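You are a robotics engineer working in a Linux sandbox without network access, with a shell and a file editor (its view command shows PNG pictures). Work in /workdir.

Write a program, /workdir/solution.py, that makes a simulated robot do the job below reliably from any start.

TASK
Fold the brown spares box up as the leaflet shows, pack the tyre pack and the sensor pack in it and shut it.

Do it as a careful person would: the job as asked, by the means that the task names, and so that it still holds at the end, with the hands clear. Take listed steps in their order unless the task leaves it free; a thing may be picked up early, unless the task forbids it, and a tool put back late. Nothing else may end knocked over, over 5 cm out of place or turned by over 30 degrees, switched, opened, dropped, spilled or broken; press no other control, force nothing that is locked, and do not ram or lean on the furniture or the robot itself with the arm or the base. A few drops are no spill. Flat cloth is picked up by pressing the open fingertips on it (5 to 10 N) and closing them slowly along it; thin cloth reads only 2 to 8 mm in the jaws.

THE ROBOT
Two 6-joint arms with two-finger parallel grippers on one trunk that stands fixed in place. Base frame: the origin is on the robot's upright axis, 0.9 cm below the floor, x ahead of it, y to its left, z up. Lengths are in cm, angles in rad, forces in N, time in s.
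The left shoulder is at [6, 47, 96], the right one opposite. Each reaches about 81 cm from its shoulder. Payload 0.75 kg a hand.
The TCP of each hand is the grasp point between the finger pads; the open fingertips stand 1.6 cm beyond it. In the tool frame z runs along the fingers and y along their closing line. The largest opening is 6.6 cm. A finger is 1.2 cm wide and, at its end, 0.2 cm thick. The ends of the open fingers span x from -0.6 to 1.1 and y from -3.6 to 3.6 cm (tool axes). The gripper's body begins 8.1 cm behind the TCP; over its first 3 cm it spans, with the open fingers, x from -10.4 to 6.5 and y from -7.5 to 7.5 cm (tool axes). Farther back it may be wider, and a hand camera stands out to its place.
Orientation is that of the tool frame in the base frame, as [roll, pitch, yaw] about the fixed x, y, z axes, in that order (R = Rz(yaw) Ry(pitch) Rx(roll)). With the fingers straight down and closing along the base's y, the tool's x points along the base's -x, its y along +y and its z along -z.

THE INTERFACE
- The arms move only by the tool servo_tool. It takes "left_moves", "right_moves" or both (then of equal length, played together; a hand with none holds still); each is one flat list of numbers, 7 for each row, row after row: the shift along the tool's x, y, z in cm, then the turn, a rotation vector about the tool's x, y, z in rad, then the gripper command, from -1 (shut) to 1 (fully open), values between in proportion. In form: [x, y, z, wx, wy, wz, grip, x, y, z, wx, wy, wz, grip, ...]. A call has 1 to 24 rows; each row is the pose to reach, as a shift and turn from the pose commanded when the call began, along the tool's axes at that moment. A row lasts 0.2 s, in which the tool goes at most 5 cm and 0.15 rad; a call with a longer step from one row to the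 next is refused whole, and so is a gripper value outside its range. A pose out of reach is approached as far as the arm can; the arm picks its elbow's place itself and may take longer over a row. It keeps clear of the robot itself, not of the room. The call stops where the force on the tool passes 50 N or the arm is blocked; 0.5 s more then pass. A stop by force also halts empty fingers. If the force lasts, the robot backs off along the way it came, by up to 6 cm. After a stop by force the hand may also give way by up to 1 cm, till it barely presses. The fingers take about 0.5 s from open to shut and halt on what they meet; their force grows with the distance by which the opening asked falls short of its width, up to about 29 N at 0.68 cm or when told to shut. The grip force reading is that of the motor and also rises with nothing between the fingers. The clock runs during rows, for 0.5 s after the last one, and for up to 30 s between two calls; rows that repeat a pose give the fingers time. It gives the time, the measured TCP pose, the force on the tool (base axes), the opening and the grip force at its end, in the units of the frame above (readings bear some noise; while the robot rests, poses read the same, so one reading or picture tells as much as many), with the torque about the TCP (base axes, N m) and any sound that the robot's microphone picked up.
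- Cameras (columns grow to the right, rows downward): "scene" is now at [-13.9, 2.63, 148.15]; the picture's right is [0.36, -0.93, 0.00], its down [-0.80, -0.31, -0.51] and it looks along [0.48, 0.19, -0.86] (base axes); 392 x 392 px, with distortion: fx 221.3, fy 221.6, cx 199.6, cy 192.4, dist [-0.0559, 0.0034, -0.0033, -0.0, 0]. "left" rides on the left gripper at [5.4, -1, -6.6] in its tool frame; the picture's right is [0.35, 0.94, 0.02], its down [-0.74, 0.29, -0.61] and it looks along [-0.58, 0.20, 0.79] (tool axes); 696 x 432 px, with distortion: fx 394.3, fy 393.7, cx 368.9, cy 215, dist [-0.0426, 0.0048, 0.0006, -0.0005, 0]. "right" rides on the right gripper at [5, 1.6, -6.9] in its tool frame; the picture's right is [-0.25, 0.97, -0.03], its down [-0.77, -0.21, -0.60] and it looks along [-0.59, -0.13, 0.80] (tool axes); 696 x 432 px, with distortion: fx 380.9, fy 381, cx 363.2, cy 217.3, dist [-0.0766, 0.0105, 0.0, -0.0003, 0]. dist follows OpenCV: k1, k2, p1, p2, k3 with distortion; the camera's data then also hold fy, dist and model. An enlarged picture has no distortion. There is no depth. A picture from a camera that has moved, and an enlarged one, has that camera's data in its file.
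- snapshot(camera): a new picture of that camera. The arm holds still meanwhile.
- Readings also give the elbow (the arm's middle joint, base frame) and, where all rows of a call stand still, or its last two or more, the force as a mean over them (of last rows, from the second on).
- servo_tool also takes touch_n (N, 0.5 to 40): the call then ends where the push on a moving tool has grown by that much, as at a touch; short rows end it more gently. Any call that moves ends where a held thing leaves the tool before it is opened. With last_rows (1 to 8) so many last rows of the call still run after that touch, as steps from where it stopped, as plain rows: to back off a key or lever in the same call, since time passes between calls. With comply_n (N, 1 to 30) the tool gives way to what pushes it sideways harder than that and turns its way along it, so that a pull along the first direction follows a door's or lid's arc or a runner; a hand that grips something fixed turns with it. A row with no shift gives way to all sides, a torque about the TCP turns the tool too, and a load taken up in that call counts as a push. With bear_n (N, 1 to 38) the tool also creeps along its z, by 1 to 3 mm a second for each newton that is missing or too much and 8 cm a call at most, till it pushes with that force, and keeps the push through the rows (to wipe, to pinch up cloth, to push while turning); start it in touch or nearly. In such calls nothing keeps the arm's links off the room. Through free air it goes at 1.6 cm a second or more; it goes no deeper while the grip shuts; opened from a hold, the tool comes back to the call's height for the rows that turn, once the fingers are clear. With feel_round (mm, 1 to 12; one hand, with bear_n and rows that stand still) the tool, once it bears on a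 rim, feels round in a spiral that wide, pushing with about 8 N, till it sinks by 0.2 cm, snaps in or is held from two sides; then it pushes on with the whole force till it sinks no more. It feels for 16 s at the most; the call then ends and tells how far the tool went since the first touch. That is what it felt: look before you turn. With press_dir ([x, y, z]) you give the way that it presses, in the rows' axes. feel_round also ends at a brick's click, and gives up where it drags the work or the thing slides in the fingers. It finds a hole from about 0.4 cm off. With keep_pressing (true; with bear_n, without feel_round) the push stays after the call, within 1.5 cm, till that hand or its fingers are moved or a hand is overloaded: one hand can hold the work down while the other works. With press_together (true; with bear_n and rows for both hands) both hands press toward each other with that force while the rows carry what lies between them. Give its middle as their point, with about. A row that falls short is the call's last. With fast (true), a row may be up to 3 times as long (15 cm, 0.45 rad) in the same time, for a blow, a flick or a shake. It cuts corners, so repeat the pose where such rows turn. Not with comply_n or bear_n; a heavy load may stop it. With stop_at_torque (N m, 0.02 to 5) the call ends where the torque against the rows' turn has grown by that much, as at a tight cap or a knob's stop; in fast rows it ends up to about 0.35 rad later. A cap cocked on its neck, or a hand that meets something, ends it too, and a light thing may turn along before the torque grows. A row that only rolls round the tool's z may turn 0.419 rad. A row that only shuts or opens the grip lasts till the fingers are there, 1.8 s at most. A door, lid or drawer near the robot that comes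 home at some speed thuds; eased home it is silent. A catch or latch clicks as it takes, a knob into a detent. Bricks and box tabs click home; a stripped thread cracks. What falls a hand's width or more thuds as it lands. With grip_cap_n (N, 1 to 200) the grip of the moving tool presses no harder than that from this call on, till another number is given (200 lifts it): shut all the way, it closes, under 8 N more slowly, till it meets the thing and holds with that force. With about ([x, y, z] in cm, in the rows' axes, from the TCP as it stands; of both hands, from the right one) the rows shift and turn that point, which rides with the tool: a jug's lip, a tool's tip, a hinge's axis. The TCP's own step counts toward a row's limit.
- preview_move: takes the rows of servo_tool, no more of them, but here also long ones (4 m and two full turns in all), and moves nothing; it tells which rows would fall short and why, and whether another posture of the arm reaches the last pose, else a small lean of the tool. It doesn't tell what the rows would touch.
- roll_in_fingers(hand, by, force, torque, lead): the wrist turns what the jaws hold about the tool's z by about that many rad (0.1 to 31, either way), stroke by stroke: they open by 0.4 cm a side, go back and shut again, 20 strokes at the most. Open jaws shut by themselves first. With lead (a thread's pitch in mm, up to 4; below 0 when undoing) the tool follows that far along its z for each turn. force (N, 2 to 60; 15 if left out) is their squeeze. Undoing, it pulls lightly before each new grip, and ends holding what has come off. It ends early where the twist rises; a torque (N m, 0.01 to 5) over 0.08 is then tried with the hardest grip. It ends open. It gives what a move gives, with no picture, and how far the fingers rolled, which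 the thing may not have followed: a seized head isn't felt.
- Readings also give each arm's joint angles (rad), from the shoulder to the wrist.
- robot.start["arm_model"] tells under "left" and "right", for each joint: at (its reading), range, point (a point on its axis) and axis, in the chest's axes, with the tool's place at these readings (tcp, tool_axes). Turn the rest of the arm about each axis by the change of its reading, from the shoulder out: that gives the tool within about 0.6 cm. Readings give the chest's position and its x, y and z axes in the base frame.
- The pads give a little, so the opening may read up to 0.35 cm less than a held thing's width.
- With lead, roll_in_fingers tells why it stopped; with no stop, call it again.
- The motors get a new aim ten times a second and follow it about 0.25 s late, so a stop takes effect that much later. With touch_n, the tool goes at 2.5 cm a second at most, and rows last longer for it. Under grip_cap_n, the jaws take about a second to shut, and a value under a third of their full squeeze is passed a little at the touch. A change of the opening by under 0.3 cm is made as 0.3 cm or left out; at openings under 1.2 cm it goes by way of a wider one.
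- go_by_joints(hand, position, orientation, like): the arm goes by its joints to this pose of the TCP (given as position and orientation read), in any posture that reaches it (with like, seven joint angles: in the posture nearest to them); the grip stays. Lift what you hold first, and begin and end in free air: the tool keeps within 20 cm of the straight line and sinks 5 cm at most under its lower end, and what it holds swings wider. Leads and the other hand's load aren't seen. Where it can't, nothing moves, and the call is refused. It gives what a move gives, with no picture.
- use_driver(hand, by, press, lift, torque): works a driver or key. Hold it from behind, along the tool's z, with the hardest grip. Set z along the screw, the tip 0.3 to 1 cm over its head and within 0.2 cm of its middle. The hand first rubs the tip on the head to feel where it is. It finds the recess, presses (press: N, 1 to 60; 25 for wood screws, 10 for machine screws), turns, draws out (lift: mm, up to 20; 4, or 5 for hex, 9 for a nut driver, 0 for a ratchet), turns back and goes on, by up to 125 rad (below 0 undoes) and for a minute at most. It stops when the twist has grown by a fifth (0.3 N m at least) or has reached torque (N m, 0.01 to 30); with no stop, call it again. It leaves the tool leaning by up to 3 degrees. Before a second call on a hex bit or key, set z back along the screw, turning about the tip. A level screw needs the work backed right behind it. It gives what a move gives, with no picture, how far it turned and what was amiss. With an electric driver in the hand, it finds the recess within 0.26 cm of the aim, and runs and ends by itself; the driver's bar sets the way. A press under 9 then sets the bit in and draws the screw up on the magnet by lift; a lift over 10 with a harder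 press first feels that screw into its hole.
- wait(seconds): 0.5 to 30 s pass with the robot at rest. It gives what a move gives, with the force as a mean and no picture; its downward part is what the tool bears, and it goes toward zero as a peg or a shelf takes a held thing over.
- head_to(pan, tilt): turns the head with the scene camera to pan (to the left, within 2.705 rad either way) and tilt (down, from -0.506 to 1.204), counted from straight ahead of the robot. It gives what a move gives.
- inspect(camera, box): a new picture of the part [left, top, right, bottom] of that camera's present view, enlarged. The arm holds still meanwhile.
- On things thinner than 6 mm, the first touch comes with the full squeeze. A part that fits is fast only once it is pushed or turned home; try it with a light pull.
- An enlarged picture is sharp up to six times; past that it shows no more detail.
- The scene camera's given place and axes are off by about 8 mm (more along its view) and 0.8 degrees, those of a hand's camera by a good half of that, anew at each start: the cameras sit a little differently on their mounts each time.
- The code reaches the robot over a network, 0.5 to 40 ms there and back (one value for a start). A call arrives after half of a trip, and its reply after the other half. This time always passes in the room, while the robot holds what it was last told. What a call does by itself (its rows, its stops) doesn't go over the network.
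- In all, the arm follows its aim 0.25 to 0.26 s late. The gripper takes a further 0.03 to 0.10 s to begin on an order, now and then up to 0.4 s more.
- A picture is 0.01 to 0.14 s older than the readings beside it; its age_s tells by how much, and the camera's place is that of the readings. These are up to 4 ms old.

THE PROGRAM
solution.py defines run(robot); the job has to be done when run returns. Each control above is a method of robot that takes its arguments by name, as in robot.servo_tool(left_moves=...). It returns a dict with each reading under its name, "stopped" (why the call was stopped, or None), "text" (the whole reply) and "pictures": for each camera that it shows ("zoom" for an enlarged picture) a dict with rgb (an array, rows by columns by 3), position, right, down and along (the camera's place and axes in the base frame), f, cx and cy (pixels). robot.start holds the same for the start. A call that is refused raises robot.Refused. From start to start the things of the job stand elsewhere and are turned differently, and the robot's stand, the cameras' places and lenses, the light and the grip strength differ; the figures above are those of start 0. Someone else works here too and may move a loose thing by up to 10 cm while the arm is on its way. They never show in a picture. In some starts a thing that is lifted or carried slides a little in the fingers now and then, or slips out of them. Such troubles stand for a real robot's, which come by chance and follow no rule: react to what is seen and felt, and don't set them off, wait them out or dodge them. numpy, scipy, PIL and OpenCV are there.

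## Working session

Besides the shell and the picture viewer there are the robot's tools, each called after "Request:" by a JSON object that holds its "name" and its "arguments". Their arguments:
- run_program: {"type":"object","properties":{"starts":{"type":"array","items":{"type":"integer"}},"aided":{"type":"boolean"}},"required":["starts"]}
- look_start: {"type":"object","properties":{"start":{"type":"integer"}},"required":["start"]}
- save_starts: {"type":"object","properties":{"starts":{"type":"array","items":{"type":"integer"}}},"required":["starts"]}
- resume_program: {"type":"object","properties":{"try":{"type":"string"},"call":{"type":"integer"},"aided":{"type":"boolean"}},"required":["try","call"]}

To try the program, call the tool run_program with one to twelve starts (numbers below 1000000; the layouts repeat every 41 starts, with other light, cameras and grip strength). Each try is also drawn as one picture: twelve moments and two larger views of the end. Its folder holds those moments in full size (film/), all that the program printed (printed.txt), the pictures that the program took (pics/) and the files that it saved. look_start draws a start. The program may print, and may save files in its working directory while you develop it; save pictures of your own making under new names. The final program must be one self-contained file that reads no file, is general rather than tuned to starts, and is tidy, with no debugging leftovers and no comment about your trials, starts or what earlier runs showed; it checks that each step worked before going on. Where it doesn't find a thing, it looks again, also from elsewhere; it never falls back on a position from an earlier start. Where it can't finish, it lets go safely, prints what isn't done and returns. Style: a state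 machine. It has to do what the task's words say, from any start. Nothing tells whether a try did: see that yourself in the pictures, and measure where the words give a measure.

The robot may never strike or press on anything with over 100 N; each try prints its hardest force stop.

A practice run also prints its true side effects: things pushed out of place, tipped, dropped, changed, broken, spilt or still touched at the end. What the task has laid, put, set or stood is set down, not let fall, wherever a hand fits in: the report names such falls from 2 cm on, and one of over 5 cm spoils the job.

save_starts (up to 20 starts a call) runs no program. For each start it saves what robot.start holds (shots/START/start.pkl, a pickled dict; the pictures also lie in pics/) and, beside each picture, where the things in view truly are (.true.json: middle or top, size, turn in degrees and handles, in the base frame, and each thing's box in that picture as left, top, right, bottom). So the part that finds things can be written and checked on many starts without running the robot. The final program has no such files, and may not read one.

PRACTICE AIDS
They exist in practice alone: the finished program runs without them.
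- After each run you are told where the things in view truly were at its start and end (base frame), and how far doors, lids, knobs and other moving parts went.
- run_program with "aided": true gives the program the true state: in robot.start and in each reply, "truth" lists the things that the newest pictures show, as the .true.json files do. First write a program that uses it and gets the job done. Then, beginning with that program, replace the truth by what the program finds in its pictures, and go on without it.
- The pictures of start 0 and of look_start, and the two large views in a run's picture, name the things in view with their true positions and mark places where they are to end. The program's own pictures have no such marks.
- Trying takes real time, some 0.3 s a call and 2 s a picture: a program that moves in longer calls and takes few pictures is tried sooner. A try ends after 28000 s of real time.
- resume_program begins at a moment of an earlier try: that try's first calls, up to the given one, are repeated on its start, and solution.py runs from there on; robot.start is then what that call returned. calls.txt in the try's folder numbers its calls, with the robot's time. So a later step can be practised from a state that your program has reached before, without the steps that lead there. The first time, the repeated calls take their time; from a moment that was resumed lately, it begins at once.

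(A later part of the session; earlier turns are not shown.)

```bash
cd /workdir; wc -l src/*; cat src/a_head.py src/b_arm.py src/c_box.py
```

```text
  113 src/a_head.py
  170 src/b_arm.py
  157 src/c_box.py
  193 src/d_see.py
  135 src/e_room.py
  246 src/f_rig.py
   96 src/g_calib.py
  417 src/h_scripts.py
  145 src/i_plan.py
  273 src/j_job.py
 1945 total
"""Folds a roll-end card box from its flat blank, packs two packs in it and shuts it.

Lengths are in cm and forces in N. Joint angles are in radians, all other angles in degrees.
The box frame has its origin on the table under the middle of the box's base: u runs from
the near side to the far side, v from the front wall to the lid, and z up.
"""
import itertools
import re
from collections import Counter
from contextlib import suppress
from dataclasses import dataclass, field, replace
from functools import partial

import cv2
import numpy as np
from scipy.optimize import least_squares
from scipy.spatial.transform import Rotation


class Trouble(Exception):
    """A step did not go as planned; the job looks again and goes on from what it sees."""


class GiveUp(Exception):
    """The job cannot be finished."""


# ---------------------------------------------------------------- geometry

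EX, EY, EZ = np.eye(3)


def vec(*values):
    return np.array(values, float)


def sind(angle):
    return np.sin(np.radians(angle))


def cosd(angle):
    return np.cos(np.radians(angle))


def norm(vectors):
    return np.linalg.norm(vectors, axis=-1)


def bearing(vector):
    return np.degrees(np.arctan2(vector[1], vector[0]))


def rotation(rotvec):
    return Rotation.from_rotvec(rotvec).as_matrix()


def rotvec(matrix):
    return Rotation.from_matrix(matrix).as_rotvec()


def about(axis, radians):
    """Rotation matrices about one unit axis, for an angle or an array of angles."""
    skew = np.cross(np.eye(3), axis)
    radians = np.asarray(radians, float)[..., None, None]
    return np.eye(3) + np.sin(radians) * skew + (1 - np.cos(radians)) * (skew @ skew)


def turn(axis, degrees):
    return about(axis, np.radians(degrees))


@dataclass(frozen=True)
class Frame:
    """A rigid placement. Calling it takes points from the frame to the frame's parent."""
    p: np.ndarray
    R: np.ndarray

    @staticmethod
    def level(x, y, z, yaw):
        return Frame(vec(x, y, z), turn(EZ, yaw))

    @property
    def yaw(self):
        return bearing(self.R[:, 0])

    def __call__(self, points):
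        return np.asarray(points, float) @ self.R.T + self.p

    def __matmul__(self, other):
        return Frame(self(other.p), self.R @ other.R)

    def local(self, points):
        return (np.asarray(points, float) - self.p) @ self.R

    def inverse(self):
        return Frame(-self.p @ self.R, self.R.T)

    def nudged(self, change):
        """Shifted by change[:3] and turned by change[3:], both in its own axes."""
        return self @ Frame(change[:3], rotation(np.radians(change[3:])))

    def change_to(self, other):
        return np.r_[self.local(other.p), np.degrees(rotvec(self.R.T @ other.R))]

    def distance(self, other, lever=20):
        """How far a point at `lever` from the origin lies apart in the two frames, at most."""
        change = self.change_to(other)
        return norm(change[:3]) + lever * np.radians(norm(change[3:]))


BASE = Frame(np.zeros(3), np.eye(3))


# ---------------------------------------------------------------- the arms

SIDE = {'left': 1, 'right': -1}
OTHER = {'left': 'right', 'right': 'left'}
JOINT_LOW = vec(-3.054, -1.815, 0.035, -3.054, -1.832, -3.054)
JOINT_HIGH = vec(3.054, 1.221, 3.106, 3.054, 2.199, 3.054)
UPPER_ARM, FOREARM, HAND = vec(6, 0, 30), 30.0, 20.0
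FINGERTIP = vec(0.15, 0, 1.6)

# How far each soft joint gives: per N m of weight, per N m of push, and to its own friction.
JOINT_SAG = np.radians([0, 0.172, 0.11, 1.5, 0.85, 0])
JOINT_GIVE = np.radians([0.85, 0.25, 0.27, 1.5, 0.85, 2.5])
JOINT_LAG = np.radians([0.29, 0.62, 0.45, 0.1, 0.1, 0.33])
JOINT_REVERSAL_TORQUE = vec(0.15, 0.5, 0.35, 0.05, 0.05, 0.05)

# Outer corners of the gripper's body and the wrist, in tool axes from the fingertips.
HAND_HULL = np.array([[6.5, 0, -8.3], [-10.4, 2.2, -9.7], [-10.4, -2.2, -9.7], [-11, 0, -14],
                      *itertools.product((-2, 2), (-7.5, 7.5), (-9.7,)),
                      *itertools.product((-3, 3), (-3.5, 3.5), (-21.6,))])


def shoulder(hand):
    return vec(6, 47 * SIDE[hand], 96)


def links(hand, joints):
    """The tool's frame, and a point on and the direction of each joint's axis."""
    roll = -SIDE[hand] * EZ
    spans = (0 * EZ, UPPER_ARM, FOREARM * EZ, 0 * EZ, 0 * EZ, HAND * EZ)
    p, R, points, axes = shoulder(hand), np.eye(3), [], []
    for axis, angle, span in zip((roll, EY, EY, roll, EY, roll), joints, spans):
        points.append(p)
        axes.append(R @ axis)
        R = R @ about(axis, angle)
        p = p + R @ span
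    return Frame(p, R), np.array(points), np.array(axes)


def solve_arm(hand, tips, R):
    """Joint angles for fingertip poses (arrays of them too), and the reach left to spare."""
    roll = -SIDE[hand]
    wrist = tips - R @ (FINGERTIP + HAND * EZ) - shoulder(hand)
    upper, crank = norm(UPPER_ARM), np.arctan2(UPPER_ARM[0], UPPER_ARM[2])
    bend = np.arccos(np.clip(
        (norm(wrist) ** 2 - upper ** 2 - FOREARM ** 2) / (2 * upper * FOREARM), -1, 1))
    swing = np.arctan2(wrist[..., 1], wrist[..., 0])
    lift = (np.arctan2(norm(wrist[..., :2]), wrist[..., 2]) - crank
            - np.arctan2(FOREARM * np.sin(bend), upper + FOREARM * np.cos(bend)))
    rest = about(EY, -(lift + bend + crank)) @ about(EZ, -swing) @ R
    joints = np.stack([roll * swing, lift, bend + crank,
                       roll * np.arctan2(rest[..., 1, 2], rest[..., 0, 2]),
                       np.arccos(np.clip(rest[..., 2, 2], -1, 1)),
                       roll * np.arctan2(rest[..., 2, 1], -rest[..., 2, 0])], -1)
    return joints, upper + FOREARM - norm(wrist)


def with_wrist_flipped(joints):
    """The other posture for the same pose: the wrist bent the other way."""
    return (joints * (1, 1, 1, 1, -1, 1) + np.pi * vec(1, 1, 1, 2, 1, 2)) % (2 * np.pi) - np.pi


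def posture_margins(hand, tips, R):
    """Roughly how many cm a run of poses stays from full stretch, limits and a straight wrist.

    The run goes along the last axis of the poses. The margins are for the plain wrist, then for
    the flipped one.
    """
    plain, spare = solve_arm(hand, tips, R)
    common = np.minimum.reduce([spare - 0.6, 25 * (2.7 - plain[..., 2]), 15 * (plain[..., 4] - 0.1)])
    margins = []
    for joints in (plain, with_wrist_flipped(plain)):
        to_limit = np.minimum(joints - JOINT_LOW, JOINT_HIGH - joints).min(-1)
        wraps = np.ptp(joints, axis=-2).max(-1) > 4.5
        margins.append(np.minimum(common, 25 * (to_limit - 0.08)).min(-1) - 20 * wraps)
    return np.array(margins)


def weight_torques(tool, points, axes):
    top, elbow, wrist = points[0], points[2], points[3]
    masses = [(1, (top + elbow) / 2, 0.8), (2, elbow + 0.35 * (wrist - elbow), 0.35),
              (3, elbow + 0.8 * (wrist - elbow), 0.45), (4, wrist + tool.R @ vec(0, 0, 4), 0.2),
              (5, wrist + tool.R @ vec(-1.5, 0, 9), 0.6)]
    torques = np.zeros(6)
    for joint, centre, kg in masses:
        torques[:joint + 1] -= np.cross(axes, centre - points)[:joint + 1, 2] * kg * 0.0981
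    return torques


def attitude(heading, tilt, bank=0):
    """Fingers down with their tips leading toward `heading` by `tilt`, and to its left by `bank`.

    The jaws close across the heading.
    """
    return turn(EZ, heading) @ turn(EX, bank) @ turn(EY, 180 - tilt)


def tip_drop(R):
    """How far the lowest corner of a leaning fingertip lies under its middle."""
    return 0.45 * abs(R[2, 0]) + 0.2 * abs(R[2, 1])


@dataclass(frozen=True)
class Key:
    """A key pose: the point between the fingertips, the tool's axes, its opening and its push."""
    p: np.ndarray
    R: np.ndarray
    opening: float = 0.0
    push: np.ndarray = field(default_factory=lambda: np.zeros(3))

    def placed(self, frame):
        return Key(frame(self.p), frame.R @ self.R, self.opening, frame.R @ self.push)

    def pushing(self, *push):
        return replace(self, push=vec(*push))

    def opened(self, opening):
        return Key(self.p, self.R, opening)

    def raised_to(self, height):
        return Key(vec(*self.p[:2], height), self.R, self.opening)

    def toward(self, other, part):
        return Key(self.p + part * (other.p - self.p),
                   self.R @ rotation(part * rotvec(self.R.T @ other.R)),
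                   self.opening + part * (other.opening - self.opening),
                   self.push + part * (other.push - self.push))


def stacked(keys):
    return np.array([key.p for key in keys]), np.array([key.R for key in keys])


class Arm:
    """One arm's calibration, and the commands that bring its true fingertips to a key pose."""

    def __init__(self, hand):
        self.hand = hand
        self.zero_errors = np.zeros(6)
        self.camera_error = np.zeros(6)
        self.read_joints = self.aimed_joints = self.commanded = self.key = None
        self.friction_side = np.zeros(6)
        self.flipped = False

    def tool(self):
        return links(self.hand, self.read_joints + self.zero_errors)[0]

    def choose_wrist(self, keys):
        plain, flipped = posture_margins(self.hand, *stacked(keys))
        self.flipped = plain < min(flipped, 2.5)

    def joints_for(self, key):
        joints, spare = solve_arm(self.hand, key.p, key.R)
        joints = (with_wrist_flipped(joints) if self.flipped else joints) - self.zero_errors
        if spare <= 0 or (joints < JOINT_LOW).any() or (joints > JOINT_HIGH).any():
            raise Trouble(f'the {self.hand} hand cannot reach {key.p.round(1)}')
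        return joints

    def command_for(self, key, push_change=np.zeros(3)):
        """The tool pose to ask for, so that weight, friction and push leave the tips at `key`."""
        joints = self.joints_for(key)
        tool, points, axes = links(self.hand, joints)
        levers = np.cross(axes, tool(FINGERTIP) - points) / 100
        drive = ((joints - self.aimed_joints) / np.radians(0.08)
                 + levers @ push_change / JOINT_REVERSAL_TORQUE)
        self.friction_side = np.clip(self.friction_side + drive, -1, 1)
        self.aimed_joints = joints
        return links(self.hand, joints - JOINT_SAG * weight_torques(tool, points, axes)
                     + JOINT_LAG * self.friction_side + JOINT_GIVE * (levers @ key.push))[0]


# ---------------------------------------------------------------- the box

CARD = 0.3
HALF_BASE = 8.65
SIDE_HEIGHT = 5.27
EAR_HINGE = 8.3
WALL_HEIGHT = 5.3
WALL_TOP = 0.68
INNER_WALL = 5.02
LID_LENGTH = 16.25
HALF_LID = 8.2
WING_WIDTH = 4.42
FLAP_HINGE = HALF_BASE + WALL_HEIGHT + LID_LENGTH
FLAP_WIDTH = 4.3
ACROSS = {'near': -1, 'far': 1}
ALONG = {'front': -1, 'back': 1}


@dataclass(frozen=True)
class Panel:
    """A panel as it lies in the flat blank. Its outline begins and ends on its crease."""
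    parent: str
    outward: np.ndarray
    outline: np.ndarray

    def rim(self, spacing=0.35):
        """Points along the outline in the middle of the card, and the outline's direction."""
        points, directions = [], []
        for a, b in zip(self.outline[:-1], self.outline[1:]):
            length = norm(b - a)
            for reach in np.arange(0.3, length - 0.25, spacing):
                points.append(a + (b - a) * reach / length)
                directions.append((b - a) / length)
        return np.array(points), np.array(directions)


def cut_blank():
    def panel(parent, outward, corners, flip=(1, 1)):
        return Panel(parent, outward, np.c_[np.array(corners) * flip, [CARD / 2] * len(corners)])

    def mirrored(*half):
        return [*half, *((-u, v) for u, v in reversed(half))]

    panels = {
        'base': panel('', EY, mirrored((8.65, -8.65), (8.65, 8.65))),
        'front wall': panel('base', -EY, mirrored((8.77, -8.65), (8.77, -13.97))),
        'wall top': panel('front wall', -EY, mirrored((8.35, -13.97), (8.35, -14.65))),
        'inner wall': panel('wall top', -EY, mirrored(
            (8.35, -14.65), (8.08, -19.67), (6.5, -19.67), (6.3, -19.97), (3.2, -19.97),
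            (3, -19.67))),
        'back wall': panel('base', EY, mirrored((8.62, 8.65), (8.62, 13.95))),
        'lid': panel('back wall', EY, mirrored((8.2, 13.95), (8.2, 30.2))),
        'flap': panel('lid', EY, mirrored((7.67, 30.2), (6.5, 34.5))),
    }
    for side, s in ACROSS.items():
        panels[f'{side} side'] = panel(
            'base', s * EX, [(8.65, -8.3), (13.92, -8.3), (13.92, 8.3), (8.65, 8.3)], (s, 1))
        panels[f'{side} wing'] = panel(
            'lid', s * EX, [(8.2, 29.4), (12.62, 27.7), (12.62, 19.45), (11.1, 16.5),
                            (10, 15.35), (9.15, 14.75), (8.2, 14.55)], (s, 1))
        for end, e in ALONG.items():
            panels[f'{side} {end} ear'] = panel(
                f'{side} side', e * EY,
                [(8.97, 8.3), (8.97, 14.25), (12.75, 14.25), (13.73, 12.35), (13.73, 8.3)], (s, e))
    return panels


PANELS = cut_blank()
RIMS = {name: panel.rim() for name, panel in PANELS.items()}
CHART_CELLS, CHART_CORNER = 25, vec(-15, -21)


def chart_blank():
    """A raster of the flat blank that holds each panel's number, counted from 1."""
    chart = np.zeros((57 * CHART_CELLS, 30 * CHART_CELLS), np.uint8)
    for number, panel in enumerate(PANELS.values(), 1):
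        corners = np.round((panel.outline[:, :2] - CHART_CORNER) * CHART_CELLS)
        cv2.fillPoly(chart, [corners.astype(np.int32)], number)
    return chart


def charted(points):
    """The number of the panel that lies at these points of the flat blank, or 0."""
    cells = (points[..., :2] - CHART_CORNER) * CHART_CELLS
    cells = np.clip(cells + 0.5, 0, np.array(CHART.shape[::-1]) - 1).astype(int)
    return CHART[cells[..., 1], cells[..., 0]]


def top_edges():
    """Points on the flat blank's upper cut edges, and their directions with the card to the left."""
    points, directions = (np.concatenate(part) for part in zip(*RIMS.values()))
    left, right = (charted(points + way * np.cross(EZ, directions)) > 0 for way in (0.15, -0.15))
    parts = [(points[left != right], np.where(left[:, None], directions, -directions)[left != right])]
    for a, b in ((2.93, 6.55), (-6.55, -2.93)):
        slot = np.c_[[(a, -7.72), (b, -7.72), (b, -8.16), (a, -8.16)], [CARD / 2] * 4]
        parts.append(Panel('', EY, slot).rim())
    points, directions = (np.concatenate(part) for part in zip(*parts))
    return points + CARD / 2 * EZ, directions


CHART = chart_blank()
TOP_EDGES = top_edges()


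def carried_by(name):
    """A panel and all that turn with it."""
    return [name] + [carried for child, panel in PANELS.items() if panel.parent == name
                     for carried in carried_by(child)]


class Box:
    """The box at a place, with each crease folded by an angle."""

    def __init__(self, place, angles=None):
        self.place = place
        self.angles = {**dict.fromkeys(PANELS, 0.0), **(angles or {})}
        self.frames = {'': place}
        for name, panel in PANELS.items():
            R, pivot = turn(np.cross(panel.outward, EZ), self.angles[name]), panel.outline[0]
            self.frames[name] = self.frames[panel.parent] @ Frame(pivot - R @ pivot, R)

    def at(self, place):
        return Box(place, self.angles)

    def folded(self, angles):
        return Box(self.place, {**self.angles, **angles})

    def rims(self, names=PANELS):
        """Points on the panels' outlines, with the outline's direction and the panel's normal."""
        parts = [(self.frames[name](RIMS[name][0]), RIMS[name][1] @ self.frames[name].R.T,
                  np.tile(self.frames[name].R[:, 2], (len(RIMS[name][0]), 1))) for name in names]
        return [np.concatenate(part) for part in zip(*parts)]

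    def depth(self, eye, targets):
        """Where the rays from the eye meet card, in parts of the way to the targets, or inf."""
        nearest = np.full(targets.shape[:-1], np.inf)
        for number, name in enumerate(PANELS, 1):
            start = self.frames[name].local(eye)
            rays = self.frames[name].local(targets) - start
            for face in (0, CARD):
                part = (face - start[2]) / (rays[..., 2] + 1e-9)
                met = (charted(start + part[..., None] * rays) == number) & (part > 0)
                nearest = np.where(met, np.minimum(part, nearest), nearest)
        return nearest

    def silhouette(self, eye, names=PANELS):
        """Points of these panels on the box's outline as the eye sees it, and the way out."""
        points, directions, normals = self.rims(names)
        across = np.cross(directions, points - eye)
        across /= norm(across)[:, None]
        free = [np.isinf(self.depth(eye, points + way * vec(0.25, 0.5, 0.8)[:, None, None] * across))
                .all(0) for way in (1, -1)]
        out = np.where(free[0][:, None], across, -across)
        points = points + CARD / 2 * normals * np.sign((normals * out).sum(1))[:, None]
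        return points[free[0] != free[1]], out[free[0] != free[1]]
```

```bash
cd /workdir; cat src/d_see.py src/e_room.py
```

```text
# ---------------------------------------------------------------- seeing

PLATFORM_EDGE, PLATFORM_TOP = 17.7, 83.0
CAMERA_DOUBT = vec(0.8, 0.8, 1.3, 0.8, 0.8, 0.8)


class Picture:
    """A picture with its lens and its camera's frame (x right, y down, z ahead)."""

    def __init__(self, data):
        axes = np.stack([data['right'], data['down'], data['along']], 1)
        self.camera = Frame(vec(*data['position']), rotation(rotvec(axes)))
        self.focal = vec(data['f'], data.get('fy', data['f']))
        self.centre = vec(data['cx'], data['cy'])
        self.distortion = vec(*data.get('dist', np.zeros(5)))
        self.rgb = cv2.GaussianBlur(np.asarray(data['rgb'], np.float32), (0, 0), 0.7)
        red, green, blue = np.moveaxis(np.log(self.rgb + 6), -1, 0)
        self.redness, self.blueness, self.light = red - green, blue - green, (red + green) / 2
        self.warmth = self.redness - 0.35 * self.blueness
        self.covered = np.zeros(red.shape, np.float32)

    def project(self, points, camera=None):
        local = (camera or self.camera).local(points)
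        flat = local[..., :2] / np.maximum(local[..., 2:], 0.5)
        k1, k2, p1, p2, _ = self.distortion
        x, y = np.moveaxis(np.clip(flat, -1.4, 1.4), -1, 0)
        r2 = np.minimum(x * x + y * y, 2)
        skew = np.stack([2 * p1 * x * y + p2 * (r2 + 2 * x * x),
                         p1 * (r2 + 2 * y * y) + 2 * p2 * x * y], -1)
        return (flat * (1 + k1 * r2 + k2 * r2 * r2)[..., None] + skew) * self.focal + self.centre

    def edge_axes(self, points, out):
        """For points on edges: their pixels, and unit steps along the edges and out across them."""
        pixels, directions = self.project(points), np.cross(out, points - self.camera.p)
        along = self.project(points + 0.05 * directions / norm(directions)[:, None]) - pixels
        along /= norm(along)[:, None] + 1e-9
        normals = along[:, ::-1] * (1, -1)
        outward = (normals * (self.project(points + 0.05 * out) - pixels)).sum(1)
        return pixels, along, normals * np.sign(outward)[:, None]

    def on_level(self, pixels, height):
        """The points at this height that the pixels show."""
        flat = (np.asarray(pixels, float) - self.centre) / self.focal
        flat = cv2.undistortPoints(flat.reshape(-1, 1, 2), np.eye(3), self.distortion)[:, 0]
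        rays = np.c_[flat, np.ones(len(flat))] @ self.camera.R.T
        return self.camera.p + rays * (height - self.camera.p[2]) / rays[:, 2:]

    @staticmethod
    def read(image, pixels, outside=0):
        grid = np.asarray(pixels, np.float32).reshape(len(pixels), -1, 2)
        values = cv2.remap(image, grid, None, cv2.INTER_LINEAR, borderValue=outside)
        return values.reshape(pixels.shape[:-1])

    def shows(self, points):
        """Whether points are in the picture, and hidden by neither the platform nor the fingers."""
        eye = self.camera.p
        part = (PLATFORM_TOP - points[..., 2]) / max(eye[2] - points[..., 2].max(), 1)
        behind = points[..., 0] + np.minimum(part * (eye[0] - points[..., 0]), 0) < PLATFORM_EDGE + 1
        return ~behind & (self.read(self.covered, self.project(points), outside=1) < 0.01)

    def cover(self, corners, margin):
        hull = cv2.convexHull(np.clip(self.project(corners), -5000, 5000).astype(np.int32))
        cv2.fillPoly(self.covered, [hull], 1)
        cv2.polylines(self.covered, [hull], True, 1, 2 * margin)


def level_grid(x_range, y_range, height, cell):
    x, y = np.meshgrid(np.arange(*x_range, cell), np.arange(*y_range, cell), indexing='ij')
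    return np.stack([x, y, np.full(x.shape, height)], -1)


def disc(radius):
    return cv2.getStructuringElement(cv2.MORPH_ELLIPSE, (2 * radius + 1,) * 2)


def largest_blob(mask):
    count, labels, stats, _ = cv2.connectedComponentsWithStats(mask.astype(np.uint8))
    return labels == 1 + stats[1:, cv2.CC_STAT_AREA].argmax() if count > 1 else mask & False


def search_place(picture, image, outline_at, place, reach, swing, cell=0.4):
    """The place, within a reach and a swing, where the image drops most across an outline."""
    x, y, z = place.p
    eye, radius = picture.camera.p, 46
    span = reach + radius
    grid = level_grid((x - span, x + span), (y - span, y + span), z, cell)
    seen = cv2.erode(picture.shows(grid).astype(np.uint8), disc(3))
    plan = cv2.GaussianBlur(picture.read(image, picture.project(grid)), (0, 0), 1.2)
    slope = np.stack(np.gradient(plan), -1) * seen[..., None]
    slope = cv2.GaussianBlur(slope / (norm(slope)[..., None] + 0.03), (0, 0), 1).astype(np.float32)
    size, matches = int(2 * radius / cell), []
    for yaw in place.yaw + np.arange(-swing, swing + 1, 2):
        points, out = outline_at(Frame.level(x, y, z, yaw))
        rays = np.stack([points, points + 0.2 * out]) - eye
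        on, off = (eye + rays * (z - eye[2]) / rays[..., 2:])[..., :2]
        cells = np.clip(np.round((on - (x, y) + radius) / cell).astype(int), 0, size - 1)
        stencil = np.zeros((size, size, 2), np.float32)
        np.add.at(stencil, tuple(cells.T), (on - off) / norm(on - off)[:, None] / len(on))
        _, score, _, (j, i) = cv2.minMaxLoc(cv2.matchTemplate(slope, stencil, cv2.TM_CCORR))
        matches.append((score, x + i * cell - reach, y + j * cell - reach, z, yaw))
    return Frame.level(*max(matches)[1:])


def search_box(picture, box, reach, swing, names=PANELS):
    return box.at(search_place(picture, picture.warmth,
                               lambda place: box.at(place).silhouette(picture.camera.p, names),
                               box.place, reach, swing))


class Edges:
    """Where a picture shows the card to end, within some pixels of where its edges should be.

    The step in warmth marks an edge, and the step in `image` tells its exact place.
    """

    def __init__(self, picture, image, points, out, within):
        seen = picture.shows(points)
        points, out = points[seen], out[seen]
        if len(points) < 30:
            raise Trouble('too little of the box is in view')
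        pixels, along, normals = picture.edge_axes(points, out)
        steps = np.arange(-within - 2, within + 2.1, 0.5)
        lines = pixels[:, None] + normals[:, None] * steps[:, None]

        def drop_in(values, span):
            return np.mean([picture.read(values, lines + (aside * along - span * normals)[:, None])
                            - picture.read(values, lines + (aside * along + span * normals)[:, None])
                            for aside in (-1.5, 0, 1.5)], 0)

        drop, rows = drop_in(image, 1.25), np.arange(len(points))
        marked = np.maximum(drop_in(picture.warmth, 2.5), drop_in(picture.warmth, 6)) > 0.07
        peak = 1 + (drop * marked * (1 - 0.4 * abs(steps) / within))[:, 1:-1].argmax(1)
        before, top, after = (drop[rows, peak + k] for k in (-1, 0, 1))
        offsets = steps[peak] + np.clip((before - after) / (before - 2 * top + after - 1e-9), -1, 1) / 4
        found = marked[rows, peak] & (top > 0.05)
        self.picture, self.expected = picture, len(points)
        self.points, self.normals = points[found], normals[found]
        self.pixels = (pixels + normals * offsets[:, None])[found]

    def misses(self, camera):
        return ((self.picture.project(self.points, camera) - self.pixels) * self.normals).sum(1)

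    def agreement(self, camera):
        """The share of the expected edges that were found where they belong."""
        return (abs(self.misses(camera)) < 1.5).sum() / self.expected


def fit_box(picture, box, names=PANELS):
    """The box placed exactly on its outline in the picture, and how well they agree."""
    for within in (8, 4, 3):
        edges = Edges(picture, picture.warmth, *box.silhouette(picture.camera.p, names), within)
        place = box.place

        def moved(change):
            return place.nudged(vec(change[0], change[1], 0, 0, 0, change[2]))

        def camera(change):
            return place @ moved(change).inverse() @ picture.camera

        fit = least_squares(lambda change: np.r_[edges.misses(camera(change)), change],
                            np.zeros(3), loss='cauchy', f_scale=within / 4)
        box = box.at(moved(fit.x))
    return box, edges.agreement(camera(fit.x))


def fit_camera(picture, place, ranges):
    """Moves the picture's camera to where a flat blank at this place looks as it does.

    Gives the edges' agreement and the information that they hold on the camera's pose.
    """
    given, points = picture.camera, place(TOP_EDGES[0])
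    out = np.cross(TOP_EDGES[1] @ place.R.T, given.p - points)
    out, red = out / norm(out)[:, None], picture.rgb[..., 0] / 255
    for within in ranges:
        edges, camera = Edges(picture, red, points, out, within), picture.camera

        def misses(change):
            moved = camera.nudged(change)
            return np.r_[edges.misses(moved), 0.1 * within * given.change_to(moved) / CAMERA_DOUBT]

        fit = least_squares(misses, np.zeros(6), loss='cauchy', f_scale=within / 5)
        picture.camera = camera.nudged(fit.x)
    return edges.agreement(picture.camera), fit.jac.T @ fit.jac


def locate_camera(picture, blank):
    """Finds the true pose of a picture's camera from the flat blank that it shows."""
    apparent = search_box(picture, blank, reach=8, swing=8)
    picture.camera = blank.place @ apparent.place.inverse() @ picture.camera
    fit_camera(picture, blank.place, (28, 18, 10))
    return fit_camera(picture, blank.place, (6, 3, 2))


# ---------------------------------------------------------------- the table and what stands on it

LEAFLET_HALF_WIDTH, LEAFLET_DEPTH, LEAFLET_HEIGHT, LEAFLET_LEAN = 21.0, 19.3, 26.5, 27.0
PACK_HEIGHT = 1.8
PACK_SIZES = {'sensor pack': (7.0, 4.5), 'tyre pack': (9.8, 5.0)}


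def hull_of(points, tolerance=0.3):
    """The outline round points as seen from above, counterclockwise."""
    hull = cv2.convexHull(np.asarray(points, np.float32)[:, :2].copy())
    return cv2.approxPolyDP(hull, tolerance, True)[:, 0].astype(float)


def depth_inside(outline, points):
    edges = np.roll(outline, -1, 0) - outline
    inward = edges[:, ::-1] * (-1, 1) / norm(edges)[:, None]
    return (points[..., :2] @ inward.T - (outline * inward).sum(1)).min(-1)


@dataclass
class Room:
    """The table's height and outline, and the leaflet's frame at the middle of its foot."""
    height: float
    table: np.ndarray
    leaflet: Frame

    def off_leaflet(self, points):
        back, aside, _ = np.moveaxis(self.leaflet.local(points), -1, 0)
        up = points[..., 2] - self.height
        return np.maximum.reduce([up * sind(LEAFLET_LEAN) - back * cosd(LEAFLET_LEAN),
                                  abs(aside) - LEAFLET_HALF_WIDTH, up - LEAFLET_HEIGHT,
                                  back - LEAFLET_DEPTH])

    def hand_margin(self, hand, tips, R):
        """How many cm a run of fingertip poses has to spare, in the arm's reach and in the room."""
        hull = tips[..., None, :] + HAND_HULL @ np.swapaxes(R, -1, -2)
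        platform = np.maximum(hull[..., 0] - PLATFORM_EDGE, hull[..., 2] - PLATFORM_TOP - 2) - 0.3
        clear = np.minimum(np.minimum(platform, self.off_leaflet(hull) - 1).min(-1),
                           self.off_leaflet(tips) - 2)
        return np.minimum(posture_margins(hand, tips, R).max(0), clear.min(-1))


def find_leaflet(picture, height):
    def outline_at(place):
        slope = vec(sind(LEAFLET_LEAN), 0, cosd(LEAFLET_LEAN))
        edge = [(aside * EY, -slope) for aside in np.arange(-20, 20.1, 0.5)]
        edge += [(s * LEAFLET_HALF_WIDTH * EY + up * slope, s * EY)
                 for s in (-1, 1) for up in np.arange(1, 18, 0.5)]
        points, out = zip(*edge)
        return place(points), np.array(out) @ place.R.T

    blue = picture.rgb[..., 2].copy()
    table = picture.read(blue, picture.project(level_grid((28, 60), (-30, 55), height, 2)))
    paleness = 0.3 * np.log(np.maximum(blue, np.percentile(table, 30)))
    place = Frame.level(62, 15, height, 0)
    for reach, swing in ((28, 40), (12, 6), (3, 4)):
        place = search_place(picture, paleness, outline_at, place, reach, swing)
    return place


def find_table(picture, height):
    """The outline of the green top, counterclockwise, as far as it is in view."""
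    grid = level_grid((12, 90), (-80, 95), height, 0.5)
    redness = cv2.medianBlur(picture.read(picture.redness, picture.project(grid)), 5)
    seen = picture.shows(grid)
    middle = seen & (abs(grid[..., 0] - 45) < 18) & (abs(grid[..., 1] - 15) < 48)
    green = seen & (redness < np.percentile(redness[middle], 20) + 0.11)
    green = cv2.morphologyEx(green.astype(np.uint8), cv2.MORPH_OPEN, disc(2))
    _, blobs = cv2.connectedComponents(green)
    return hull_of(grid[(green > 0) & np.isin(blobs, blobs[middle])], 1.0)


def find_room(picture, blank):
    height = blank.place.p[2]
    table = find_table(picture, height)
    picture.cover(blank.rims()[0], 2)
    return Room(height, table, find_leaflet(picture, height))


@dataclass(frozen=True)
class Pack:
    """A pack's frame under its middle, with x along its length, and its length and width."""
    place: Frame
    size: np.ndarray

    def corners(self):
        signs = np.array(list(itertools.product((-0.5, 0.5), (-0.5, 0.5), (0, 1))))
        return self.place(signs * (*self.size, PACK_HEIGHT))


def card_colour(picture, box):
    """The redness and blueness of the card in this picture."""
    points = box.place(level_grid((-8, 9), (-8, 9), CARD, 1))
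    pixels = picture.project(points)
    return [np.median(picture.read(image, pixels)[picture.shows(points)])
            for image in (picture.redness, picture.blueness)]


def pack_mask(picture, name, card):
    redness, blueness = picture.redness - card[0], picture.blueness - card[1]
    if name == 'tyre pack':
        return (redness > 0.25) & (redness - blueness > 0.85)
    return (blueness > 0.55) & (blueness - redness > 0.55) & (redness > -0.2)


def find_pack(picture, name, card, height, room):
    """The pack whose outline fits a patch of its colour on the table, or None."""
    mask = pack_mask(picture, name, card).astype(np.uint8)
    count, blobs, stats, _ = cv2.connectedComponentsWithStats(
        cv2.morphologyEx(cv2.medianBlur(mask, 3), cv2.MORPH_CLOSE, disc(3)))
    ways = np.stack([cosd(np.arange(0, 360, 7.5)), sind(np.arange(0, 360, 7.5))])
    usual, fits = vec(*PACK_SIZES[name]), []

    def pack_of(values):
        return Pack(Frame.level(values[0], values[1], height, values[2]), values[3:])

    for blob in 1 + np.argsort(-stats[1:, cv2.CC_STAT_AREA])[:4]:
        pixels = cv2.convexHull(np.argwhere(blobs == blob)[:, ::-1].astype(np.float32))[:, 0]
        spots = picture.on_level(pixels, height + PACK_HEIGHT / 2)
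        centre, extent, _ = cv2.minAreaRect(spots[:, :2].astype(np.float32))
        if depth_inside(room.table, vec(*centre)) < -4 or not 3 < min(extent) <= max(extent) < 15:
            continue
        reach = (pixels @ ways).max(0) + 0.5
        scale = norm(spots.mean(0) - picture.camera.p) / picture.focal[0]

        def misses(values):
            shown = (picture.project(pack_of(values).corners()) @ ways).max(0)
            return np.r_[scale * (shown - reach), 0.3 * (values[3:] - usual)]

        fits += [least_squares(misses, vec(*centre, yaw, *usual), x_scale=(1, 1, 15, 1, 1))
                 for yaw in range(0, 180, 45)]
    best = min(fits, key=lambda fit: fit.cost, default=None)
    return pack_of(best.x) if best is not None and best.cost < 4 else None
```

```bash
cd /workdir; cat src/f_rig.py src/g_calib.py
```

```text
# ---------------------------------------------------------------- moving and looking

FULL_OPENING = 6.6
FULL_GRIP = 200
ROWS_PER_CALL = 24


@dataclass(frozen=True)
class Fly:
    """A hand goes through free air to a key pose."""
    hand: str
    key: Key

    @property
    def paths(self):
        return {self.hand: [self.key]}


@dataclass(frozen=True)
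class Move:
    """Hands follow key poses together, in rows of at most `stride` cm and `swing` degrees."""
    paths: dict
    stride: float = 1.5
    swing: float = 5.2
    still_rows: int = 1
    dwell: float = 0.0
    grip: float = FULL_GRIP
    carrying: bool = False


@dataclass(frozen=True)
class Check:
    """The job makes sure of something, by its method of this name, before the script goes on."""
    name: str
    paths: dict = field(default_factory=dict)


def move(hand, *keys, **manner):
    return Move({hand: keys}, **manner)


def keys_of(script, hand):
    return [key for step in script for key in step.paths.get(hand, ())]


def placed(script, frame):
    """A script whose key poses are given in a frame, taken to that frame's parent."""
    return [Fly(step.hand, step.key.placed(frame)) if isinstance(step, Fly) else
            replace(step, paths={hand: [key.placed(frame) for key in path]
                                 for hand, path in step.paths.items()}) for step in script]


def parked(hand):
    return Key(vec(31, 50 * SIDE[hand], 98), attitude(0, 0))


class Rig:
    """The robot, with its arms and its cameras corrected as far as they are calibrated."""

    def __init__(self, robot):
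        self.robot = robot
        self.arms = {hand: Arm(hand) for hand in SIDE}
        self.room = self.overview = self.readings = None
        self.scene_error = BASE
        self.clicks = 0
        self.note(robot.start)

    def note(self, reply):
        if 'left_position' in reply:
            self.readings = reply
            for hand, arm in self.arms.items():
                arm.read_joints = np.delete(reply[f'{hand}_joint angles'], 2)
        self.clicks += sum(line.count('click') for line in re.findall('heard:.*', reply['text']))

    def call(self, control, **arguments):
        try:
            reply = getattr(self.robot, control)(**arguments)
        except self.robot.Refused as refusal:
            raise Trouble(f'{control} was refused: {refusal}') from None
        self.note(reply)
        return reply

    def tips(self, hand):
        """Where the fingertips are now."""
        tool = self.arms[hand].tool()
        return Key(tool(FINGERTIP), tool.R, max(self.readings[f'{hand}_width'], 0))

    def flight_margin(self, hand, stations):
        """By how much a way in joint angles keeps clear, or at least as clear as its ends."""
        way = np.concatenate([np.linspace(a, b, 9) for a, b in zip(stations, stations[1:])])
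        hull = np.array([links(hand, joints)[0](FINGERTIP + np.r_[HAND_HULL, [[0, 0, 0]]])
                         for joints in way + self.arms[hand].zero_errors])
        margins = (self.room.off_leaflet(hull).min(1) - 4,
                   hull[..., 2].min(1) - self.room.height - 10)
        return min(margin.min() - min(0, margin[0], margin[-1]) + 0.5 for margin in margins)

    def route(self, hand, goal):
        start = self.arms[hand].read_joints
        if self.room is None or self.flight_margin(hand, [start, goal]) > 0:
            return []
        bends = itertools.product((0, 0.15, -0.15), (0, -0.15, -0.3, -0.5), (0, 0.25, 0.5))
        for bend in sorted(bends, key=norm):
            station = np.clip((start + goal) / 2 + (*bend, 0, 0, 0), JOINT_LOW, JOINT_HIGH)
            if self.flight_margin(hand, [start, station, goal]) > 0:
                return [station]
        raise Trouble(f'the {hand} hand has no clear way')

    def fly(self, hand, key, keys_to_come=()):
        arm = self.arms[hand]
        arm.choose_wrist([key, *keys_to_come])
        goal = arm.joints_for(key)
        for joints in [*self.route(hand, goal), goal]:
            arm.aimed_joints, arm.key = arm.read_joints, None
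            tool = arm.command_for(key) if joints is goal else links(hand, joints)[0]
            reply = self.call('go_by_joints', hand=hand, position=tool.p.tolist(),
                              orientation=Rotation.from_matrix(tool.R).as_euler('xyz').tolist(),
                              like=np.insert(joints, 2, 0).tolist())
            if reply['stopped']:
                raise Trouble(reply['stopped'])
        arm.commanded, arm.key = tool, key.opened(self.tips(hand).opening)

    def take_over(self, hand):
        """Goes on from where the hand is, after a stop has dropped its last command."""
        arm = self.arms[hand]
        arm.commanded = links(hand, arm.read_joints)[0]
        if arm.key is None:
            arm.key, arm.aimed_joints = self.tips(hand), arm.read_joints

    def rows_for(self, step):
        """For each row, each moving hand's tool pose to ask for and its opening."""
        rows = []
        for index in range(max(map(len, step.paths.values()))):
            legs = {hand: (self.arms[hand].key, path[min(index, len(path) - 1)])
                    for hand, path in step.paths.items()}
            count = max(1, *(int(np.ceil(max(
                norm(b.p - a.p) / step.stride, np.degrees(norm(rotvec(a.R.T @ b.R))) / step.swing,
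                norm(b.push - a.push) / 6) - 1e-6)) for a, b in legs.values()))
            for part in np.arange(1, count + 1) / count:
                rows.append({})
                for hand, (a, b) in legs.items():
                    key, arm = a.toward(b, part), self.arms[hand]
                    push_change = (b.push - a.push) / count * (norm(b.p - a.p) < 0.01)
                    rows[-1][hand], arm.key = (arm.command_for(key, push_change), key.opening), b
        return rows + rows[-1:] * step.still_rows

    def eased(self, rows):
        """The rows, with more put in wherever one lies too far from the one before."""
        last, result = {hand: self.arms[hand].commanded for hand in rows[0]}, []
        for row in rows:
            changes = {hand: last[hand].change_to(tool) for hand, (tool, _) in row.items()}
            count = 1 + int(max(max(norm(c[:3]) / 4.5, norm(c[3:]) / 8.4) for c in changes.values()))
            result += [{hand: (last[hand].nudged(changes[hand] * part / count), row[hand][1])
                        for hand in row} for part in range(1, count + 1)]
            last = {hand: tool for hand, (tool, _) in row.items()}
        return result

    def follow(self, step):
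        rows = self.eased(self.rows_for(step))
        while rows:
            batch, moves = rows[:ROWS_PER_CALL], {}
            for hand in step.paths:
                arm, numbers = self.arms[hand], []
                for tool, opening in (row[hand] for row in batch):
                    change = arm.commanded.change_to(tool)
                    numbers += [*change[:3], *np.radians(change[3:]),
                                np.clip(2 * opening / FULL_OPENING - 1, -1, 1)]
                moves[f'{hand}_moves'], arm.commanded = list(map(float, numbers)), batch[-1][hand][0]
            stopped = self.call('servo_tool', grip_cap_n=step.grip, **moves)['stopped']
            if stopped and (step.carrying or 'held thing' not in stopped):
                raise Trouble(stopped)
            if stopped:
                for hand in step.paths:
                    self.take_over(hand)
                at_row = re.search(r'row (\d+)', stopped)
                rows = self.eased(rows[(int(at_row[1]) if at_row else len(batch)) - 1:])
            else:
                rows = rows[ROWS_PER_CALL:]
        if step.dwell:
            self.call('wait', seconds=float(np.clip(step.dwell, 0.5, 30)))

    def play(self, script, checker=None):
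        for step in script:
            if isinstance(step, Check):
                getattr(checker, step.name)()
            elif isinstance(step, Fly):
                self.fly(step.hand, step.key, keys_of(script, step.hand))
            else:
                self.follow(step)

    def is_parked(self, hand):
        return norm(self.tips(hand).p - parked(hand).p) < 4

    def back_off(self, hand):
        """Eases the hand's push and its grip, and draws it out the way that its fingers point."""
        self.arms[hand].key = None
        self.take_over(hand)
        now = self.arms[hand].key
        gripping = now.opening > 0.15 and self.readings[f'{hand}_grasp_force'] > 2
        loose = now.opened(min(now.opening + 1.5 * gripping, FULL_OPENING))
        for back, up in ((14, 0), (8, 4), (0, 10), (3, 3)):
            out = replace(loose, p=loose.p - back * loose.R[:, 2] + up * EZ)
            if self.room.hand_margin(hand, *stacked([out])) > 0:
                return self.follow(move(hand, loose, loose, loose, out))

    def cover_arms(self, picture):
        for hand, arm in self.arms.items():
            tool, points, _ = links(hand, arm.read_joints + arm.zero_errors)
            scale = picture.focal[0] / norm(tool.p - picture.camera.p)
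            picture.cover(tool(FINGERTIP + np.r_[HAND_HULL, [[0, 3.6, 0], [0, -3.6, 0]]]), int(1.5 * scale))
            picture.cover(points[2:4], int(6 * scale))

    def park(self):
        for hand in SIDE:
            if not self.is_parked(hand):
                self.fly(hand, parked(hand))

    def look_around(self):
        self.overview = Picture(self.call('snapshot', camera='scene')['pictures']['scene'])
        self.overview.camera = self.scene_error @ self.overview.camera
        return self.overview

    def look_at(self, points, border):
        """An enlarged scene picture of the points, with a border in cm."""
        pixels = self.overview.project(np.concatenate(
            [points + border * way for way in (EX, -EX, EY, -EY)]))
        size = self.overview.rgb.shape[0]
        half = min(np.ptp(pixels, axis=0).max(), size) / 2
        middle = np.clip((pixels.min(0) + pixels.max(0)) / 2, half, size - half)
        part = [int(edge) for edge in (*(middle - half), *(middle + half))]
        picture = Picture(self.call('inspect', camera='scene', box=part)['pictures']['zoom'])
        picture.camera = self.scene_error @ picture.camera
        return picture

    def look_from(self, hand):
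        """A picture from a hand's camera with the fingers covered, and the camera's given mount."""
        picture = Picture(self.call('snapshot', camera=hand)['pictures'][hand])
        arm, half = self.arms[hand], self.tips(hand).opening / 2
        mount = links(hand, arm.read_joints)[0].inverse() @ picture.camera
        picture.camera = (arm.tool() @ mount).nudged(arm.camera_error)
        finger = np.array([*itertools.product((-0.6, 1.1), (half, half + 0.3), (1.6,)),
                           *itertools.product((-1.5, 1.8), (half, half + 2.2), (-4.5,))])
        for side in (1, -1):
            picture.cover(arm.tool()(finger * (1, side, 1)), 22)
        return picture, mount


# ---------------------------------------------------------------- calibration on the flat blank

VIEWS_PER_HAND = 10
ERROR_SPREAD = vec(1.5, 1.5, 1.5, 3, 3, 3, 0.4, 0.4, 0.6, 0.5, 0.5, 0.5)
POSE_SCATTER = vec(0.04, 0.04, 0.04, 0.1, 0.1, 0.1)


@dataclass
class Sighting:
    """A hand's camera as the blank shows it to stand, in the box frame, at the read joints."""
    hand: str
    joints: np.ndarray
    mount: Frame
    camera: Frame
    weight: np.ndarray


def viewpoints(hand, mount, place, room):
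    """Safe poses that show the blank and tell the most about the arm's errors, as a short tour."""
    options = []
    for along, aside, tilt, roll, distance in itertools.product(
            (-10, 0, 10, 22), (-35, 0, 35), (5, 28, 50), range(-150, 151, 50), (21, 28)):
        target = place(vec(0, along, 0))
        R = attitude(bearing(target - shoulder(hand)) + aside, tilt) @ turn(EZ, roll)
        gaze = R @ mount.R[:, 2]
        eye = target - distance * gaze
        key = Key(eye + R @ (FINGERTIP - mount.p), R)
        hull = np.r_[key.p + HAND_HULL @ R.T, [key.p]]
        if (gaze[2] < -0.62 and hull[:, 2].min() > room.height + 8 and key.p[0] > 24
                and room.off_leaflet(hull).min() > 6 and room.hand_margin(hand, *stacked([key])) > 2
                and posture_margins(hand, *stacked([key]))[0] > 2.5):
            joints = solve_arm(hand, key.p, R)[0]
            _, points, axes = links(hand, joints)
            by_joint = np.r_[np.radians(np.cross(axes, eye - points)).T, axes.T]
            effect = np.c_[by_joint, np.kron(np.eye(2), R @ mount.R), np.eye(6)[:, [0, 1, 2, 5]]]
            options.append((key, joints, effect / POSE_SCATTER[:, None]))
    if len(options) < VIEWS_PER_HAND:
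        raise Trouble(f'the {hand} hand cannot look at the blank')
    known, chosen = np.diag(np.r_[ERROR_SPREAD, 3, 3, 3, 3] ** -2.0), []
    for _ in range(VIEWS_PER_HAND):
        gains = np.linalg.slogdet([known + effect.T @ effect for *_, effect in options])[1]
        chosen.append(options.pop(gains.argmax()))
        known = known + chosen[-1][2].T @ chosen[-1][2]
    return [key for key, joints, _ in sorted(chosen, key=lambda option: option[1][5])]


def sight_blank(rig, hand, box):
    picture, mount = rig.look_from(hand)
    agreement, information = locate_camera(picture, box)
    if agreement < 0.6:
        raise Trouble('the blank is not clear in the picture')
    spread = 4 * np.linalg.inv(information) + np.diag(POSE_SCATTER ** 2)
    return Sighting(hand, rig.arms[hand].read_joints, mount, box.place.inverse() @ picture.camera,
                    np.linalg.cholesky(np.linalg.inv(spread)).T)


def adjust(sightings, place):
    """The arms' errors and the blank's place that explain the sightings, and each one's misfit."""
    def unpack(values):
        return (dict(zip(SIDE, values[4:].reshape(2, 12))),
                place.nudged(vec(*values[:3], 0, 0, values[3])))

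    def misses(values):
        errors, blank = unpack(values)
        return np.array([s.weight @ (blank @ s.camera).change_to(
            (links(s.hand, s.joints + np.radians(errors[s.hand][:6]))[0] @ s.mount)
            .nudged(errors[s.hand][6:])) for s in sightings])

    spread = np.r_[5, 5, 5, 5, ERROR_SPREAD, ERROR_SPREAD]
    fit = least_squares(lambda values: np.r_[misses(values).ravel(), values / spread], np.zeros(28))
    return *unpack(fit.x), np.sqrt((misses(fit.x) ** 2).mean(1))


def calibrate_arms(rig, box):
    """Finds the errors of the arms' joints and cameras, and gives the blank's true place."""
    sightings = []
    for hand in SIDE:
        rig.play([Fly(hand, parked(hand)), move(hand, parked(hand))])
        for key in viewpoints(hand, rig.look_from(hand)[1], box.place, rig.room):
            try:
                rig.fly(hand, key)
                rig.call('wait', seconds=0.5)
                sightings.append(sight_blank(rig, hand, box))
            except Trouble as trouble:
                print(f'one view is left out: {trouble}')
        rig.park()
    while min(sum(s.hand == hand for s in sightings) for hand in SIDE) >= 6:
        errors, place, misfits = adjust(sightings, box.place)
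        if misfits.max() < 2.5:
            for hand, arm in rig.arms.items():
                arm.zero_errors, arm.camera_error = np.radians(errors[hand][:6]), errors[hand][6:]
            return box.at(place)
        del sightings[misfits.argmax()]
    raise Trouble('the views of the blank disagree')
```

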